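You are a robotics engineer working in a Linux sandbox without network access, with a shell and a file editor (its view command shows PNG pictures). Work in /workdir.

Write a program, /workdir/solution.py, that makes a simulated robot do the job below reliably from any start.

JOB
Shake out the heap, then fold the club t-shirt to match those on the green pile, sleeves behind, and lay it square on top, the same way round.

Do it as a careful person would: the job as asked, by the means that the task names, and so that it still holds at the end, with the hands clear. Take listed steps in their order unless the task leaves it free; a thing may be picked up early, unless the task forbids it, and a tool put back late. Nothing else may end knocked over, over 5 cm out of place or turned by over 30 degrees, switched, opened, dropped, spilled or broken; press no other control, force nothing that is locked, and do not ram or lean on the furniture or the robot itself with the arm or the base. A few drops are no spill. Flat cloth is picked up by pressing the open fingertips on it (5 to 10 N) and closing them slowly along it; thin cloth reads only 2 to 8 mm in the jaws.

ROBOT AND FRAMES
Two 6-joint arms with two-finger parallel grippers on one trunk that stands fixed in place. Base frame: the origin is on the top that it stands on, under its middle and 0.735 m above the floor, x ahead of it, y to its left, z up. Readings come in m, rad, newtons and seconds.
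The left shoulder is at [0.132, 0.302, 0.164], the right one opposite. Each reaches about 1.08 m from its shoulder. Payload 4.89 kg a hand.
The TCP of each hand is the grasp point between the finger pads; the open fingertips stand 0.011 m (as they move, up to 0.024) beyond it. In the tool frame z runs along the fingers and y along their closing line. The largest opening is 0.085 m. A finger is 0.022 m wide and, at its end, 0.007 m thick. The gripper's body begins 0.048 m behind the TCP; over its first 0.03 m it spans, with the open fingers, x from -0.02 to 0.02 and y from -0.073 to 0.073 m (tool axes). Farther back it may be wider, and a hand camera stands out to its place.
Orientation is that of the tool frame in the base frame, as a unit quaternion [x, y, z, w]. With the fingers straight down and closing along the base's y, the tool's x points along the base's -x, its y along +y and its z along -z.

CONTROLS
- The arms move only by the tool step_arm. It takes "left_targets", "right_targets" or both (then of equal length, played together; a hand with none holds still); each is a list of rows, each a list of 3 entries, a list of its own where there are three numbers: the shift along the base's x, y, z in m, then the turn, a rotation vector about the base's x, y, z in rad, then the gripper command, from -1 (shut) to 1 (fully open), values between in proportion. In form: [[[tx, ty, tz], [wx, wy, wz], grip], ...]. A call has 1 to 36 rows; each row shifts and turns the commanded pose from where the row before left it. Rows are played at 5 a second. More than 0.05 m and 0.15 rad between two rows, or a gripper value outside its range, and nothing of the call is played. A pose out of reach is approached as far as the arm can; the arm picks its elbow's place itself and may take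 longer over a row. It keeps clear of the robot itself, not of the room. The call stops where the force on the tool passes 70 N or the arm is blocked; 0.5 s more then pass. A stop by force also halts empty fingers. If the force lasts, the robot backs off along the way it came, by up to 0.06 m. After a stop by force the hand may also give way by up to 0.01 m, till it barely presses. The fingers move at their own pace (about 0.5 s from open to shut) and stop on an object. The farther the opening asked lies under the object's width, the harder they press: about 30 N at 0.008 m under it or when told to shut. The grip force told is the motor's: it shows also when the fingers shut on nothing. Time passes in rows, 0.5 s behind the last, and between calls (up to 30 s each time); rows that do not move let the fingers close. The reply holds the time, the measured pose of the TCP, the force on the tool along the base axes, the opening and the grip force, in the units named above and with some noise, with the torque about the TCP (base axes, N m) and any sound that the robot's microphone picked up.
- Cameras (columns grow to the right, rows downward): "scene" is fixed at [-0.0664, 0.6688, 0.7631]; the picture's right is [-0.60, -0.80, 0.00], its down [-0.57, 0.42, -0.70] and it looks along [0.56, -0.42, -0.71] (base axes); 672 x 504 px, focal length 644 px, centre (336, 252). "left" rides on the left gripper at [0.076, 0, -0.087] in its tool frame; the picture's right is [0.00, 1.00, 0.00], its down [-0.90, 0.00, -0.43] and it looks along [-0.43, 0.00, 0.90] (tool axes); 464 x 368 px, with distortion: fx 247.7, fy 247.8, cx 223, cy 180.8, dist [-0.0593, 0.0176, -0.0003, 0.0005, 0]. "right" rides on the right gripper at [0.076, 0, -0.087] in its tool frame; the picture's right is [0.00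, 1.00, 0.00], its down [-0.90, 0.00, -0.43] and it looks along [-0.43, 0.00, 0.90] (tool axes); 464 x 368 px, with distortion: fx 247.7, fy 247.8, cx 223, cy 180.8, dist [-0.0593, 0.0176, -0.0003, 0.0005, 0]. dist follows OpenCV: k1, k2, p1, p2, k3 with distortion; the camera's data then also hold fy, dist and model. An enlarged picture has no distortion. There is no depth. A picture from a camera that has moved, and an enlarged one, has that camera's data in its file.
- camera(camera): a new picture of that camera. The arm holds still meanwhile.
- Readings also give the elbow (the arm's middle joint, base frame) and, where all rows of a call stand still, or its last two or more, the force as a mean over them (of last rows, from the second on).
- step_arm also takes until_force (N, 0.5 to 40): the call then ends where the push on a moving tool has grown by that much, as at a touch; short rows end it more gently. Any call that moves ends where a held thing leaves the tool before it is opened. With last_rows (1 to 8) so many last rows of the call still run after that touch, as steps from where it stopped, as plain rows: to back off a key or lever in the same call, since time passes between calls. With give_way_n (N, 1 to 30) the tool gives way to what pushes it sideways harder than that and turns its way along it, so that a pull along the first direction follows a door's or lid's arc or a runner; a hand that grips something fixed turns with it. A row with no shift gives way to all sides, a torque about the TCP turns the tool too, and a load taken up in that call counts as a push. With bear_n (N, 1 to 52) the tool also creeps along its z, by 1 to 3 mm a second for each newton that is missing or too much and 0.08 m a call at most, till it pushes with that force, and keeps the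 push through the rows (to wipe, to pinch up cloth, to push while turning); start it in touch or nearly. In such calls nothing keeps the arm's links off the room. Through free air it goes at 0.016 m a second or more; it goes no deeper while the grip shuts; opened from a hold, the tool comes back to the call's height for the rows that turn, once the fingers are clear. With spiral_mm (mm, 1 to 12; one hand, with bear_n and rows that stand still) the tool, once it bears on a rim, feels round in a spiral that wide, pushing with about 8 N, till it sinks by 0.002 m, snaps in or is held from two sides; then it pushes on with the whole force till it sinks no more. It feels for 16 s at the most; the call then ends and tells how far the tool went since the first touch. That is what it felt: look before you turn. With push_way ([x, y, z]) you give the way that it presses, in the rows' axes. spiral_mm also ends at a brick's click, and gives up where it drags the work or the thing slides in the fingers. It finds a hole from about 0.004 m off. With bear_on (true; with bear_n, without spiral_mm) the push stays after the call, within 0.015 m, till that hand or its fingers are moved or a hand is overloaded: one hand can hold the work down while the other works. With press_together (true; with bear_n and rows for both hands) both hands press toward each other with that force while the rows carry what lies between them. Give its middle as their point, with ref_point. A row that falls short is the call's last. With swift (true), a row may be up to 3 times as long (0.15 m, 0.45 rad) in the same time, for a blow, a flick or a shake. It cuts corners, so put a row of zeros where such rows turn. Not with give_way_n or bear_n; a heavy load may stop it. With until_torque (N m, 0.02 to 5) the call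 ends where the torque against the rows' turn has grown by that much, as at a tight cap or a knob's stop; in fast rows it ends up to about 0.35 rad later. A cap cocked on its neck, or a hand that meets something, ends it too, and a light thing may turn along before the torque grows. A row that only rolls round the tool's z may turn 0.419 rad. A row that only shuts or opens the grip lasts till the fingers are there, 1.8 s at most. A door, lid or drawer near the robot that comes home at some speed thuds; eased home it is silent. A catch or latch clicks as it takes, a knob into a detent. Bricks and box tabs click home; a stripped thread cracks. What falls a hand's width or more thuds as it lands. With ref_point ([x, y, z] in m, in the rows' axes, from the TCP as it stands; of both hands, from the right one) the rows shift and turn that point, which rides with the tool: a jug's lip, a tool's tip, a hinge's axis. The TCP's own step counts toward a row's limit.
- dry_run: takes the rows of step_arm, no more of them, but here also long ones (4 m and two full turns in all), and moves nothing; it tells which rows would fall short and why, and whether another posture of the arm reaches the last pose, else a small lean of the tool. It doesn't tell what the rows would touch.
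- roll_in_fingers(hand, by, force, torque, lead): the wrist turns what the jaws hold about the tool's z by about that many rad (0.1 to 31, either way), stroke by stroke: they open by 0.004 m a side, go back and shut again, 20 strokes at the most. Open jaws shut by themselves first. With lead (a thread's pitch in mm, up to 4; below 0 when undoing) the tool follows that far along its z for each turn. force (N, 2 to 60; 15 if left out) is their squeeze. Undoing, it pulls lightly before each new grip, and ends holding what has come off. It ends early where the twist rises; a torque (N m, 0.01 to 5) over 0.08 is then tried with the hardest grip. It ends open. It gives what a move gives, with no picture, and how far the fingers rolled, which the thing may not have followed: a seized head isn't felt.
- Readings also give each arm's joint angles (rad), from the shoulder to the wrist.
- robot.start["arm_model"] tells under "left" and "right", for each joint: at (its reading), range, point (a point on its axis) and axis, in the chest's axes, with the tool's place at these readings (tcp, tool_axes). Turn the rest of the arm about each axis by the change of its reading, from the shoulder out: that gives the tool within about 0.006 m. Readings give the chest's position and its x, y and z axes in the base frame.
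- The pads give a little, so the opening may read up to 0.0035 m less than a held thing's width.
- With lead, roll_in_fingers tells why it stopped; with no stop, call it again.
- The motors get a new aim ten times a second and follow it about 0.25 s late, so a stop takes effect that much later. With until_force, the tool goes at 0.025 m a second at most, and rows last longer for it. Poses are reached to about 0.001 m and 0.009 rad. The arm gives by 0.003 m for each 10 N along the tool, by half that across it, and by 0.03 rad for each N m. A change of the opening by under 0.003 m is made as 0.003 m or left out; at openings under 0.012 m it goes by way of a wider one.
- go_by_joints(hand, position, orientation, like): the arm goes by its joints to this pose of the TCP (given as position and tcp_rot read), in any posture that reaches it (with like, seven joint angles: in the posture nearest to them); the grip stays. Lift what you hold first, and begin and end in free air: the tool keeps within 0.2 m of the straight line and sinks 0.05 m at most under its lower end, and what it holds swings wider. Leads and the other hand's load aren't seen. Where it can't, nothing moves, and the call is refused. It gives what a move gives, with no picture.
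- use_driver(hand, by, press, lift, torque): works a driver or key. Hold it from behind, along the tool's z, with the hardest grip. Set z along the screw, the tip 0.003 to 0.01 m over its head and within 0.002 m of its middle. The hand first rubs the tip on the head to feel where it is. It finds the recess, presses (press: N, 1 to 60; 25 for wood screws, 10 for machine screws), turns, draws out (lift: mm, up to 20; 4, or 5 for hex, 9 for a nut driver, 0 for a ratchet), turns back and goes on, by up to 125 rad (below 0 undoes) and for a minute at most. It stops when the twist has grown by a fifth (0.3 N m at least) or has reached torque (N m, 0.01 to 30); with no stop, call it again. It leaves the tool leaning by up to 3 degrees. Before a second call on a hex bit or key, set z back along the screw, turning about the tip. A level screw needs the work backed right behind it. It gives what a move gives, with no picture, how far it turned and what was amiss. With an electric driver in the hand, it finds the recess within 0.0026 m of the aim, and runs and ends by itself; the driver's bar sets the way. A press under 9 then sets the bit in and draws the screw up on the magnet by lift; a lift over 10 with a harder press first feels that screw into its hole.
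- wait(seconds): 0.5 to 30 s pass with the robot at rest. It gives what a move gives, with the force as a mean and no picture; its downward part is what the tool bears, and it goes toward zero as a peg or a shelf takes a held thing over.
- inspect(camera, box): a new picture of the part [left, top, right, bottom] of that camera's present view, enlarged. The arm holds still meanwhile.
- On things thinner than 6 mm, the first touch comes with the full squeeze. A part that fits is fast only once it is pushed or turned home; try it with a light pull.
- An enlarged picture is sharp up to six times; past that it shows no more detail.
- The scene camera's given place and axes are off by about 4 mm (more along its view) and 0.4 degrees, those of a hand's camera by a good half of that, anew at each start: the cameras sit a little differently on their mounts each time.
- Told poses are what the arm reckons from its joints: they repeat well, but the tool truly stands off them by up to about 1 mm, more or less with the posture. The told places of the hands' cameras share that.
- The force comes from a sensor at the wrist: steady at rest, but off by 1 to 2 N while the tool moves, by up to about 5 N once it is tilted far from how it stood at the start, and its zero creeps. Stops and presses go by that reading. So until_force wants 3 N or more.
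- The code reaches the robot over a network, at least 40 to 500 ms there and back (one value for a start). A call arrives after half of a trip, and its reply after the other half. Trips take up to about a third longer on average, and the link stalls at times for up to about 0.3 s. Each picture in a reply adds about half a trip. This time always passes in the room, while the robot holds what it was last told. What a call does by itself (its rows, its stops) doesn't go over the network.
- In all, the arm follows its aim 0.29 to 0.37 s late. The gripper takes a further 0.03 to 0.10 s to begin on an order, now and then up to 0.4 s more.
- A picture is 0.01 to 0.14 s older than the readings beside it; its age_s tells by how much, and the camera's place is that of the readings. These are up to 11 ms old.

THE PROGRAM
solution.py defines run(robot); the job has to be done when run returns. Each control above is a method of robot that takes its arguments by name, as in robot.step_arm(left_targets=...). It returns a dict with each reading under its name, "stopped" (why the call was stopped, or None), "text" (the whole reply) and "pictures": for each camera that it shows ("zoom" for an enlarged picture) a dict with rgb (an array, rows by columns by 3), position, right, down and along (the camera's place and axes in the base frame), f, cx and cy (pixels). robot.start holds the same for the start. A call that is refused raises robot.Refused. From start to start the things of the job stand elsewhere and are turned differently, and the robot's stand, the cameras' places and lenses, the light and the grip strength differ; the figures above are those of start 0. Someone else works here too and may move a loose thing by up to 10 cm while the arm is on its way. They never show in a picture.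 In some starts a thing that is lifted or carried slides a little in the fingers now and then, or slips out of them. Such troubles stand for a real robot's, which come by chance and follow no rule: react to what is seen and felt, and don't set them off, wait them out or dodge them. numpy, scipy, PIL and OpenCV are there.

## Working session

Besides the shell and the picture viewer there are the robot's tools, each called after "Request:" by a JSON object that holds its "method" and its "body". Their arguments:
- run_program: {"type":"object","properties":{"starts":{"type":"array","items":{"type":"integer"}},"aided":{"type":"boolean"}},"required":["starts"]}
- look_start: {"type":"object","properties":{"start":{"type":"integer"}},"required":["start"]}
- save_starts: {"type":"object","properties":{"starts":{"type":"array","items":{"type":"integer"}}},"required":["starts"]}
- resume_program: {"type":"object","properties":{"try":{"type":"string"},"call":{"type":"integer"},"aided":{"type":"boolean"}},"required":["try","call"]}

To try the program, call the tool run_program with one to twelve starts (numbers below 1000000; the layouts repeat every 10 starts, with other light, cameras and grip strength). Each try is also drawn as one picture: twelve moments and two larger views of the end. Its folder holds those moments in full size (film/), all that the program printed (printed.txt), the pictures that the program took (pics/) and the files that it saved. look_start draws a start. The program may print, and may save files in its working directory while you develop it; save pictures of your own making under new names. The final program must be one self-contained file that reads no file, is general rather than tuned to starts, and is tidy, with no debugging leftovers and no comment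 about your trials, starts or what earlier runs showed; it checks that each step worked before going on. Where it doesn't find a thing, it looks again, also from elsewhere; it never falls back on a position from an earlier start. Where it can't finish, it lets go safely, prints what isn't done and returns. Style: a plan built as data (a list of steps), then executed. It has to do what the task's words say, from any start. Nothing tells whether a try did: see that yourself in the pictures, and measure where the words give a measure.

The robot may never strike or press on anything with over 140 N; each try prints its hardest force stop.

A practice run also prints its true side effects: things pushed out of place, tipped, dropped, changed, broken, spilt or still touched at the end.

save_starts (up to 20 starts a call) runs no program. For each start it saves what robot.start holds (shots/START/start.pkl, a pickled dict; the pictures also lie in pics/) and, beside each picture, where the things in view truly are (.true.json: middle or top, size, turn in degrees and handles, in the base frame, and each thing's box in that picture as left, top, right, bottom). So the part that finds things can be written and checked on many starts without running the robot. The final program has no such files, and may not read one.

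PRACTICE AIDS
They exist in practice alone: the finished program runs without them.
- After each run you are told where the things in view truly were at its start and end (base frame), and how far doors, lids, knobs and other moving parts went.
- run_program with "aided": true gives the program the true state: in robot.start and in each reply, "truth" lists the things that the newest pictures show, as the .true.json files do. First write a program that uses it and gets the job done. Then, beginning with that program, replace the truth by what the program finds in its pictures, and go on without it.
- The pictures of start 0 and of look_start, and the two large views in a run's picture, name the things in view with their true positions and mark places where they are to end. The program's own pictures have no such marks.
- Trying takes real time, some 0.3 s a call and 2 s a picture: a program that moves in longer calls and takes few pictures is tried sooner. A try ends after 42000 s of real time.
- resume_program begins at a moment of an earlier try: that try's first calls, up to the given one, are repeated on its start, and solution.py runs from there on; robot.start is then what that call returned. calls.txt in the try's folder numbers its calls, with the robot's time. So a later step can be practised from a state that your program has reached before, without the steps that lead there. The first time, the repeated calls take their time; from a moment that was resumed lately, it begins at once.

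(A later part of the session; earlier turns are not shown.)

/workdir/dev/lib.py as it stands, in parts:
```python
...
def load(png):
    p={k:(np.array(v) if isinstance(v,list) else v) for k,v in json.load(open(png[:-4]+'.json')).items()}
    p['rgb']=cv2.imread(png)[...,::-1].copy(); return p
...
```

View /workdir/m.png

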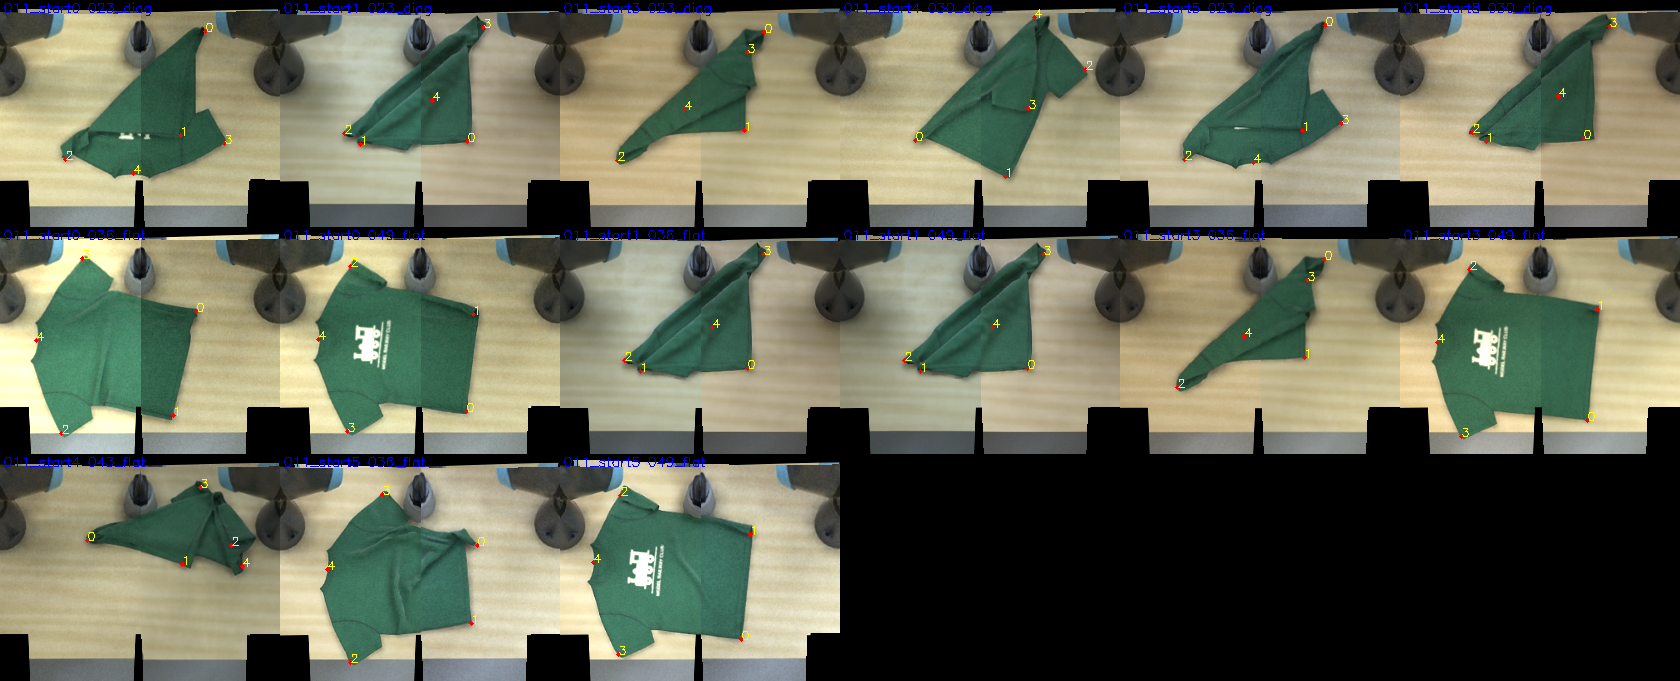

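```bash
cd /workdir && grep -h STOP runs/*/log.txt | sed 's/.*STOP //' | cut -c1-90 | sed 's/[0-9]\+/N/g' | sed 's/ [lr]:.*//' | sort | uniq -c | sort -rn | head -20; echo; cut -c1-200 runs/020_start0/log.txt | head -40; echo; cut -c1-170 runs/022_start0/log.txt | grep -E "pile|push" ; ls runs/020_start0; cat dev/vis.py
```

```text
     62 stopped in row N (right hand): the arm was blocked (upper arm on something outside); the c
     11 stopped in row N (left hand): the force on the tool changed by as much as was asked; the c
      4 stopped in row N (right hand): the arm was blocked; the commanded pose is now the measured
      4 stopped in row N (right hand): the arm was blocked; the commanded pose is now the measure
      4 stopped in row N (left hand): the force on the tool passed its limit at N N (the reading
      4 stopped in row N (left hand): the arm was blocked (upper arm on something outside); the c
      3 stopped in row N (right hand): the force on the tool passed its limit at N N (the reading
      3 stopped in row N (right hand): the force on the tool changed by as much as was asked; the 
      3 stopped in row N (left hand): the arm was blocked; the commanded pose is now the measured 
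      2 stopped in row N (right hand): the arm was blocked (upper arm on something outside); the 
      2 stopped in row N (left hand): the held thing left the tool; the commanded pose is now the 
      1 stopped in row N (right hand): the force on the tool passed its limit at N N (the readin
      1 stopped in row N (right hand): the force on the tool changed by as much as was asked; the
      1 stopped in row N (left hand): the held thing left the tool; the commanded pose is now the
      1 stopped in row N (left hand): the force on the tool passed its limit at N N (the readings
      1 stopped in row N (left hand): the arm was blocked (hand on the other arm); the commanded p
      1 stopped in row N (left hand): the arm was blocked (forearm on something outside); the com
      1 stopped in row N (left hand): the arm was blocked (arm near the other arm); the commanded 

[c1 16s 236.8] down  r:[.2,-.118,.026][-97,0,0] F[-.2,-.7,1.2] o.0792
[c2 39s 238.7] bear  r:[.2,-.118,.023][-97,0,0] F[-.5,-.6,2.8] o.0792
    borne [[.137,-.221,.007],[.214,-.213,.004],[.167,-.151,.017],[.236,-.146,.003]] [.189,-.236,.002] .29 .037
[c3 99s 243.1] slide  r:[.324,-.151,.022][5,0,0] F[-2.0,1.0,4.7] o.0797
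    slid [[.432,-.204,.007],[.413,-.133,.005],[.361,-.183,.017],[.345,-.116,.003]] [.44,-.153,.002] .29 .039
[c4 112s 244.7] move  r:[.324,-.151,.12][5,0,0] F[.4,.0,-.6] o.0788
[c5 114s 247.0] move  r:[.414,-.27,.385][0,34,0] F[.6,-.6,-.4] o.0848
[c6 115s 249.5] move  l:[.359,.5,.38][10,20,1] F[.8,-1.3,-.1] o.084
[c7 117s 251.9] move  l:[.14,.72,.3][10,25,-1] F[1.1,-.7,.7] o.084
    pic left [[.432,-.205,.007],[.414,-.133,.004],[.361,-.183,.019],[.345,-.117,.005]] [.44,-.153,.002] .29 .038
   pile [([0.057, 0.632, 0.031], 92.0)]
[c9 122s 258.1] behind  l:[-.094,.626,.043][182,-3,3] F[.0,-.5,.8] o.084
[c10 128s 262.9] push  l:[.201,.633,.026][179,3,5] F[-1.1,-1.3,19.2] o.086
   SHORT left 0.006 0.023 []
[c11 130s 264.3] off STOP stopped in row 3 (left hand): the held thing left the tool; the commanded pose is now the  l:[.186,.632,.073][181,3,5] F[.1,-.2,.6] o.084
   SHORT left 0.084 0.036 ['stopped in row 3 (left hand): the held thing left the tool; the commanded pose is now the measured one']
[c12 133s 269.8] move  l:[.448,.653,.305][0,35,0] F[.5,.7,-.3] o.084
    pic left [[.432,-.205,.007],[.414,-.133,.004],[.361,-.183,.019],[.345,-.117,.005]] [.44,-.153,.002] .29 .038
   pile [([0.337, 0.585, 0.031], 70.0), ([0.298, 0.583, 0.01], 63.0)]
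[c14 137s 274.7] behind  l:[.383,.713,.039][-110,0,0] F[-.4,-.2,.9] o.084
[c15 146s 281.1] push  l:[.331,.25,.022][-91,0,0] F[-.3,9.7,17.5] o.0827
   SHORT left 0.006 0.017 []
[c16 148s 283.0] off  l:[.329,.272,.144][-89,0,1] F[.0,-.4,.2] o.0853
   SHORT left 0.006 0.019 []
[c17 150s 286.3] top  l:[.413,.169,.386][0,34,0] F[1.7,.4,.4] o.0853 r:[.413,-.17,.384][0,34,0] F[1.2,-1.9,.3] o.0848
    pic left [[.432,-.205,.007],[.414,-.133,.004],[.361,-.183,.019],[.345,-.117,.005]] [.44,-.153,.002] .29 .038
    pic right [[.432,-.205,.007],[.414,-.133,.004],[.361,-.183,.019],[.345,-.117,.005]] [.44,-.153,.002] .29 .038
   pile [([0.235, 0.145, 0.031], 40.0), ([0.254, 0.225, 0.01], 21.0)]
box -4 [0.013, 0.225] [0.215, 0.457] size [0.211, 0.242]
[c20 159s 291.4] down  l:[.226,-.059,.032][-94,1,9] F[-.7,-.7,1.2] o.0517 r:[.215,-.208,.033][86,2,-5] F[.0,.4,1.4] o.0524
[c21 190s 293.8] press  l:[.252,-.061,.032][-94,1,9] F[-3.2,-1.1,7.7] o.0076 r:[.241,-.209,.032][86,2,-6] F[-2.9,1.1,7.7] o.0084
    pinched [[.432,-.206,.007],[.415,-.13,.004],[.362,-.183,.018],[.346,-.115,.005]] [.44,-.152,.002] .26 .035
[c22 241s 297.5] lift  l:[.352,-.067,.308][-94,0,9] F[.2,-1.1,-.5] o.0076 r:[.342,-.218,.308][86,-1,-8] F[-.3,1.7,-.8] o.0076
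    pic left [[.361,-.217,.084],[.356,-.123,.104],[.367,-.182,.14],[.334,-.118,.15]] [.342,-.143,.053] .07 .311
  == hung open 0.07 top 0.311 hem gap 0.096 neck [0.342, -0.143, 0.053] quad [[0.398, -0.069], [0.344, -0.044], [0.322, -0.245], [0.378, -0.247]]
[c24 302s 302.9] carry  l:[.221,.286,.309][-140,20,7] F[-.1,-.3,-.6] o.0076 r:[.1,.187,.312][40,-7,-6] F[.1,1.3,-.4] o.0071
    pic scene [[.112,.178,.086],[.175,.242,.11],[.148,.194,.146],[.165,.258,.149]] [.157,.234,.055] .07 .314
  == behind open 0.07 top 0.314 hem gap 0.093 neck [0.157, 0.234, 0.055] quad [[0.235, 0.251], [0.215, 0.309], [0.064, 0.186], [0.105, 0.147]]
[c26 402s 308.6] lay  l:[.363,.11,.062][-140,51,-46] F[1.3,2.6,1.0] o.0071 r:[.248,.014,.062][40,37,-58] F[-2.0,3.4,.0] o.0071
    pic left [[.112,.171,.047],[.217,.228,.059],[.188,.16,.046],[.201,.198,.059]] [.153,.246,.024] .29 .074

   pile [([0.057, 0.632, 0.031], 92.0)]
[c6 24s 246.7] push  l:[.203,.701,.012][5,0,0] F[.2,-.3,1.1] o.084
   pile [([0.337, 0.704, 0.031], 99.0), ([0.328, 0.693, 0.01], 97.0)]
[c11 56s 262.9] push  l:[.344,.269,.012][-90,0,0] F[.5,-.1,1.9] o.084
   pile [([0.353, 0.152, 0.031], 95.0)]
[c16 91s 280.4] push  l:[.344,.522,.013][-90,0,-10] F[.0,-1.2,.3] o.084
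   pile [([0.346, 0.634, 0.031], 87.0)]
[c21 112s 292.8] push  l:[.192,.636,.015][2,19,0] F[2.3,-.8,.9] o.084
   pile [([0.067, 0.626, 0.031], 95.0)]
calls.txt
film
film.png
log.txt
pics
pile_008.pkl
pile_013.pkl
pile_037.pkl
pile_042.pkl
printed.txt
solution.py
top_019_staged.pkl
top_031_placed.pkl
from lib import *
from scipy import ndimage as ndi
def green(rgb):
    a=cv2.GaussianBlur(rgb.astype('f4'),(0,0),0.8); r,g,b=a[...,0],a[...,1],a[...,2]
    return ((g-r)>0.12*(g+r)+2.0)&((g-b)>0.02*(g+b))
def blobs(m,minpx=60):
    m=cv2.morphologyEx(m.astype('u1'),cv2.MORPH_OPEN,np.ones((2,2),'u1'))
    lab,n=ndi.label(cv2.morphologyEx(m,cv2.MORPH_CLOSE,np.ones((3,3),'u1')))
    out=[ndi.binary_fill_holes(lab==i+1) for i in range(n) if (lab==i+1).sum()>minpx]
    return sorted(out,key=lambda b:-b.sum())
def outline(pic,b,z=0.005):
    c=max(cv2.findContours(b.astype('u1'),cv2.RETR_EXTERNAL,cv2.CHAIN_APPROX_NONE)[0],key=len)[:,0].astype(float)
    return on_plane(pic,c,z)[:,:2]
def tips(o,rad=0.035):
    lo=o.min(0)-0.06; res=0.002
    m=np.zeros(tuple(((o.max(0)+0.06-lo)/res).astype(int)),'u1')
    cv2.fillPoly(m,[np.round((o-lo)/res).astype('i4')[:,::-1].copy()],1)
    P=np.argwhere(m)*res+lo; c=P.mean(0); out=[]
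    for p in o:
        near=P[np.linalg.norm(P-p,axis=1)<rad]
        share=len(near)*res*res/(np.pi*rad*rad); d=p-near.mean(0)
        out.append((share,np.linalg.norm(p-c),p,d/np.linalg.norm(d)))
    out.sort(key=lambda t:t[0]-2*t[1]); keep=[]
    for t in out:
        if all(np.linalg.norm(t[2]-k[2])>0.05 for k in keep): keep.append(t)
    return keep,c
if __name__=='__main__':
    ims=[]
    for s in range(12):
        p=load(f'/workdir/runs/006_start{s}/pics/002_left.png'); m=green(p['rgb'])
        bs=blobs(m); im=p['rgb'].copy(); im[m]=(im[m]*0.5+[120,0,120]).astype('u1')
        b=min(bs,key=lambda b:np.linalg.norm(outline(p,b).mean(0)-[0.3,0.45]))
        T,c=tips(outline(p,b,0.01))
        print(s,r3(c),[(round(t[0],2),round(t[1],3),r3(t[2])) for t in T[:3]],r3(T[0][3]))
        for k,t in enumerate(T[:3]):
            uv=project(p,np.r_[t[2],0.01])[0]; cv2.circle(im,tuple(uv.astype(int)),6-2*k,(255,0,0),1)
        ims.append(im)
    cv2.imwrite('/workdir/m.png',cv2.resize(np.vstack([np.hstack(ims[i:i+4]) for i in (0,4,8)])[...,::-1],None,fx=0.7,fy=0.7,interpolation=cv2.INTER_AREA))
```

```bash
cd /workdir && python3 -c "
import pickle,numpy as np
for i in range(10):
    s=pickle.load(open(f'shots/{i}/start.pkl','rb')); print(i,s['left_position'],s['left_tcp_rot'],s['right_position'],s['right_tcp_rot'])
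"; cut -c1-210 runs/011_start0/log.txt | grep -v "^    pic" | head -48; nproc; free -g
```

```text
0 [0.4801, 0.5203, 0.3206] [0.0, 1.0, 0.0, 0.0] [0.3874, 0.0196, 0.3668] [-0.001, 1.0, 0.0, 0.001]
1 [0.5062, 0.5938, 0.3332] [0.0, 1.0, 0.0, 0.0] [0.4665, 0.0877, 0.3497] [0.0, 1.0, 0.0, 0.0]
2 [0.4096, 0.4989, 0.278] [0.0, 1.0, -0.001, 0.0] [0.3872, 0.0164, 0.3469] [0.0, 1.0, -0.001, 0.0]
3 [0.4839, 0.5183, 0.3043] [0.0, 1.0, 0.002, 0.002] [0.3887, 0.0062, 0.3479] [0.001, 1.0, 0.0, 0.0]
4 [0.422, 0.6385, 0.3032] [0.0, 1.0, 0.0, 0.0] [0.4744, 0.0193, 0.2685] [-0.001, 1.0, 0.001, 0.001]
5 [0.3792, 0.5703, 0.3586] [-0.001, 1.0, 0.0, 0.0] [0.3836, 0.0627, 0.2932] [0.0, 1.0, 0.0, 0.0]
6 [0.4759, 0.6238, 0.3468] [0.0, 1.0, 0.002, 0.001] [0.4689, 0.0744, 0.263] [0.0, 1.0, 0.0, 0.001]
7 [0.3921, 0.6009, 0.3408] [0.0, 1.0, 0.0, 0.001] [0.474, 0.0245, 0.293] [-0.001, 1.0, 0.0, 0.001]
8 [0.3814, 0.5535, 0.2609] [0.0, 1.0, 0.0, 0.0] [0.4655, 0.0938, 0.2741] [0.001, 1.0, 0.0, 0.0]
9 [0.4094, 0.5248, 0.3481] [-0.001, 1.0, 0.001, 0.001] [0.4749, 0.004, 0.3355] [0.001, 1.0, 0.0, 0.0]
[c1 2s 3.5] move  l:[.33,.499,.35][0,25,0] F[.6,-.1,1.1] o.0853 r:[.35,.045,.428][68,-26,-65] F[-4.2,6.3,-1.7] o.0853
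[c3 8s 8.1] down  l:[.284,.569,.029][107,0,0] F[.6,-.5,.5] o.0616
[c4 46s 12.2] press  l:[.285,.57,.025][107,-1,0] F[1.0,-.3,7.0] o.0043
    pinched [[.24,.517,.002],[.264,.437,.005],[.229,.392,.001],[.291,.553,.001]] [.354,.375,.009] .17 .088
[c5 126s 18.3] move  l:[.42,.219,.828][-10,-51,9] F[-1.1,-.5,-1.9] o.0043
    hung [[.375,.182,.533],[.488,.218,.352],[.461,.217,.351],[.426,.218,.798]] [.362,.184,.559] .11 .843
[c7 148s 20.1] move  r:[.365,.126,.375][48,-47,-52] F[-4.2,7.2,-.9] o.0853
    tip [0.44, 0.211, 0.354] [0.423, 0.216, 0.349] [0.463, 0.264, 0.351] 0.0038
[c9 247s 28.2] take  r:[.462,.268,.368][48,-46,-52] F[-3.6,7.0,-1.3] o.0041
    taken [[.374,.188,.531],[.498,.281,.354],[.477,.281,.353],[.426,.218,.797]] [.368,.187,.556] .11 .842
D 0.463
[c10 374s 35.0] swap  l:[.349,-.046,.427][-68,-26,65] F[-1.0,.8,-1.9] o.0853 r:[.42,-.22,.831][150,-51,-9] F[-1.6,4.9,-2.3] o.0041
[c12 391s 36.9] move  l:[.371,-.125,.32][-48,-47,52] F[-1.1,.3,-1.5] o.0853
    tip [0.446, -0.209, 0.299] [0.447, -0.201, 0.293] [0.449, -0.209, 0.296] 0.004
    doubtful tip
[c14 457s 44.5] take  l:[.454,-.208,.308][-48,-47,52] F[-1.5,.2,-1.5] o.0032
    taken [[.476,-.231,.287],[.416,-.299,.468],[.441,-.22,.82],[.405,-.213,.332]] [.362,-.271,.595] .08 .84
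D 0.522
[c15 500s 48.9] move  l:[.331,.251,.58][-90,0,10] F[-.6,-1.2,.0] o.0032 r:[.331,-.251,.58][90,0,-10] F[-.7,.9,-.1] o.0041
[c16 531s 52.2] stretch STOP stopped in row 10 (right hand): the force on the tool changed by as much as was asked; the l:[.331,.301,.58][-90,0,10] F[.1,-3.4,.0] o.0032 r:[.33,-.3,.579][90,0,-10] F[-1.1,3.1,-.5
w 0.589
[c17 546s 54.2] move  l:[.329,.295,.58][-90,0,10] F[-.2,-1.9,.0] o.0032 r:[.33,-.295,.58][90,0,-10] F[-1.0,1.6,-.6] o.0041
[c18 568s 56.7] shake  l:[.329,.294,.581][-90,0,10] F[.1,-2.4,-.2] o.0032 r:[.33,-.295,.58][90,0,-10] F[-.4,1.8,-.2] o.0041
    shaken [[.33,.298,.543],[.335,.022,.359],[.331,-.297,.558],[.15,.089,.324]] [.259,-.16,.377] .3 .587
[c19 635s 63.9] lay  l:[-.075,.211,.04][-48,0,0] F[1.3,-1.8,.9] o.0032 r:[.319,-.228,.04][132,0,0] F[.0,.5,-.5] o.0041
    laid [[-.081,.219,.003],[.249,.123,.012],[.323,-.232,.019],[.282,.254,.006]] [.363,-.019,.002] .57 .048
[c20 653s 66.4] letgo  l:[-.092,.229,.16][-48,-1,-1] F[.5,-1.0,.2] o.03 r:[.336,-.247,.16][132,0,0] F[.2,.4,-.7] o.03
[c21 656s 71.1] top  l:[.413,.17,.385][0,35,0] F[1.1,-.2,.8] o.0853 r:[.413,-.17,.385][0,34,0] F[.9,-1.6,-.2] o.0848
side left has hem 188
[c24 665s 78.6] down  l:[-.036,.186,.03][8,0,0] F[.4,-.4,1.3] o.0452 r:[.282,.232,.029][188,0,0] F[.1,.2,.8] o.0448
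[c25 757s 86.7] press  l:[-.035,.184,.028][8,0,0] F[.8,-2.4,6.1] o.002 r:[.282,.232,.027][188,0,0] F[.3,-.4,6.5] o.0032
    pinched [[-.049,.188,.015],[.253,.135,.013],[.319,-.226,.014],[.283,.232,.001]] [.369,-.004,.002] .63 .028
[c26 830s 92.0] move  l:[.33,.171,.577][-90,0,10] F[-.4,-1.3,-.2] o.0015 r:[.329,-.17,.577][90,0,-10] F[.1,1.2,-1.0] o.0032
    up [[.336,.184,.56],[.385,.227,.249],[.315,-.064,.055],[.33,-.167,.551]] [.309,-.198,.297] .14 .573
[c27 845s 93.3] move  l:[.329,.169,.58][-90,0,10] F[.1,-.7,.1] o.0015 r:[.33,-.17,.58][90,0,-10] F[-.7,.7,-.1] o.0032
[c28 869s 96.3] stretch STOP stopped in row 8 (left hand): the force on the tool changed by as much as was asked; the c l:[.33,.209,.58][-90,0,10] F[-.2,-2.9,.2] o.0015 r:[.33,-.21,.58][90,0,-10] F[-1.1,3.4,-.5
w 0.407
[c29 879s 97.3] move  l:[.33,.203,.58][-90,0,10] F[-.1,-2.1,.2] o.0015 r:[.33,-.203,.58][90,0,-10] F[-.9,1.1,-.6] o.0032
[c30 902s 99.8] shake  l:[.33,.204,.58][-90,0,10] F[.2,-2.1,-.2] o.0015 r:[.33,-.204,.581][90,0,-10] F[-.4,2.0,-.7] o.0032
[c32 959s 106.9] lay  l:[.116,.154,.036][-112,0,0] F[-.1,-2.3,.2] o.0015 r:[-.033,-.226,.036][68,-4,8] F[1.8,1.1,.1] o.0032
    laid [[.129,.165,.019],[.411,.099,.011],[.471,-.236,.004],[-.031,-.23,.011]] [.194,-.31,.002] .9 .028
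[c33 971s 109.3] letgo  l:[.096,.169,.156][-111,4,-5] F[.3,-.5,.3] o.0295 r:[-.057,-.233,.155][68,-4,8] F[.2,.3,-.9] o.03
[c34 974s 114.7] top  l:[.414,.169,.386][0,35,0] F[1.2,-.3,.7] o.0848 r:[.412,-.168,.385][0,35,0] F[.2,-1.8,.5] o.0853
face down False
side left has hem 98
[c37 983s 120.7] down  l:[.399,.088,.03][-82,0,0] F[-.1,-.2,.4] o.0448 r:[.445,-.234,.03][98,0,0] F[.5,.4,-.1] o.0452
[c38 1020s 124.3] press  l:[.399,.088,.026][-82,0,0] F[.1,-.6,5.4] o.0041 r:[.445,-.234,.027][98,0,0] F[-1.0,-.2,5.4] o.0036
    pinched [[.115,.174,.002],[.4,.097,.002],[.447,-.241,.0],[-.045,-.184,.012]] [.21,-.308,.002] .92 .021
2
               total        used        free      shared  buff/cache   available
Mem:               3           0           3           0           0           3
Swap:              0           0           0
```

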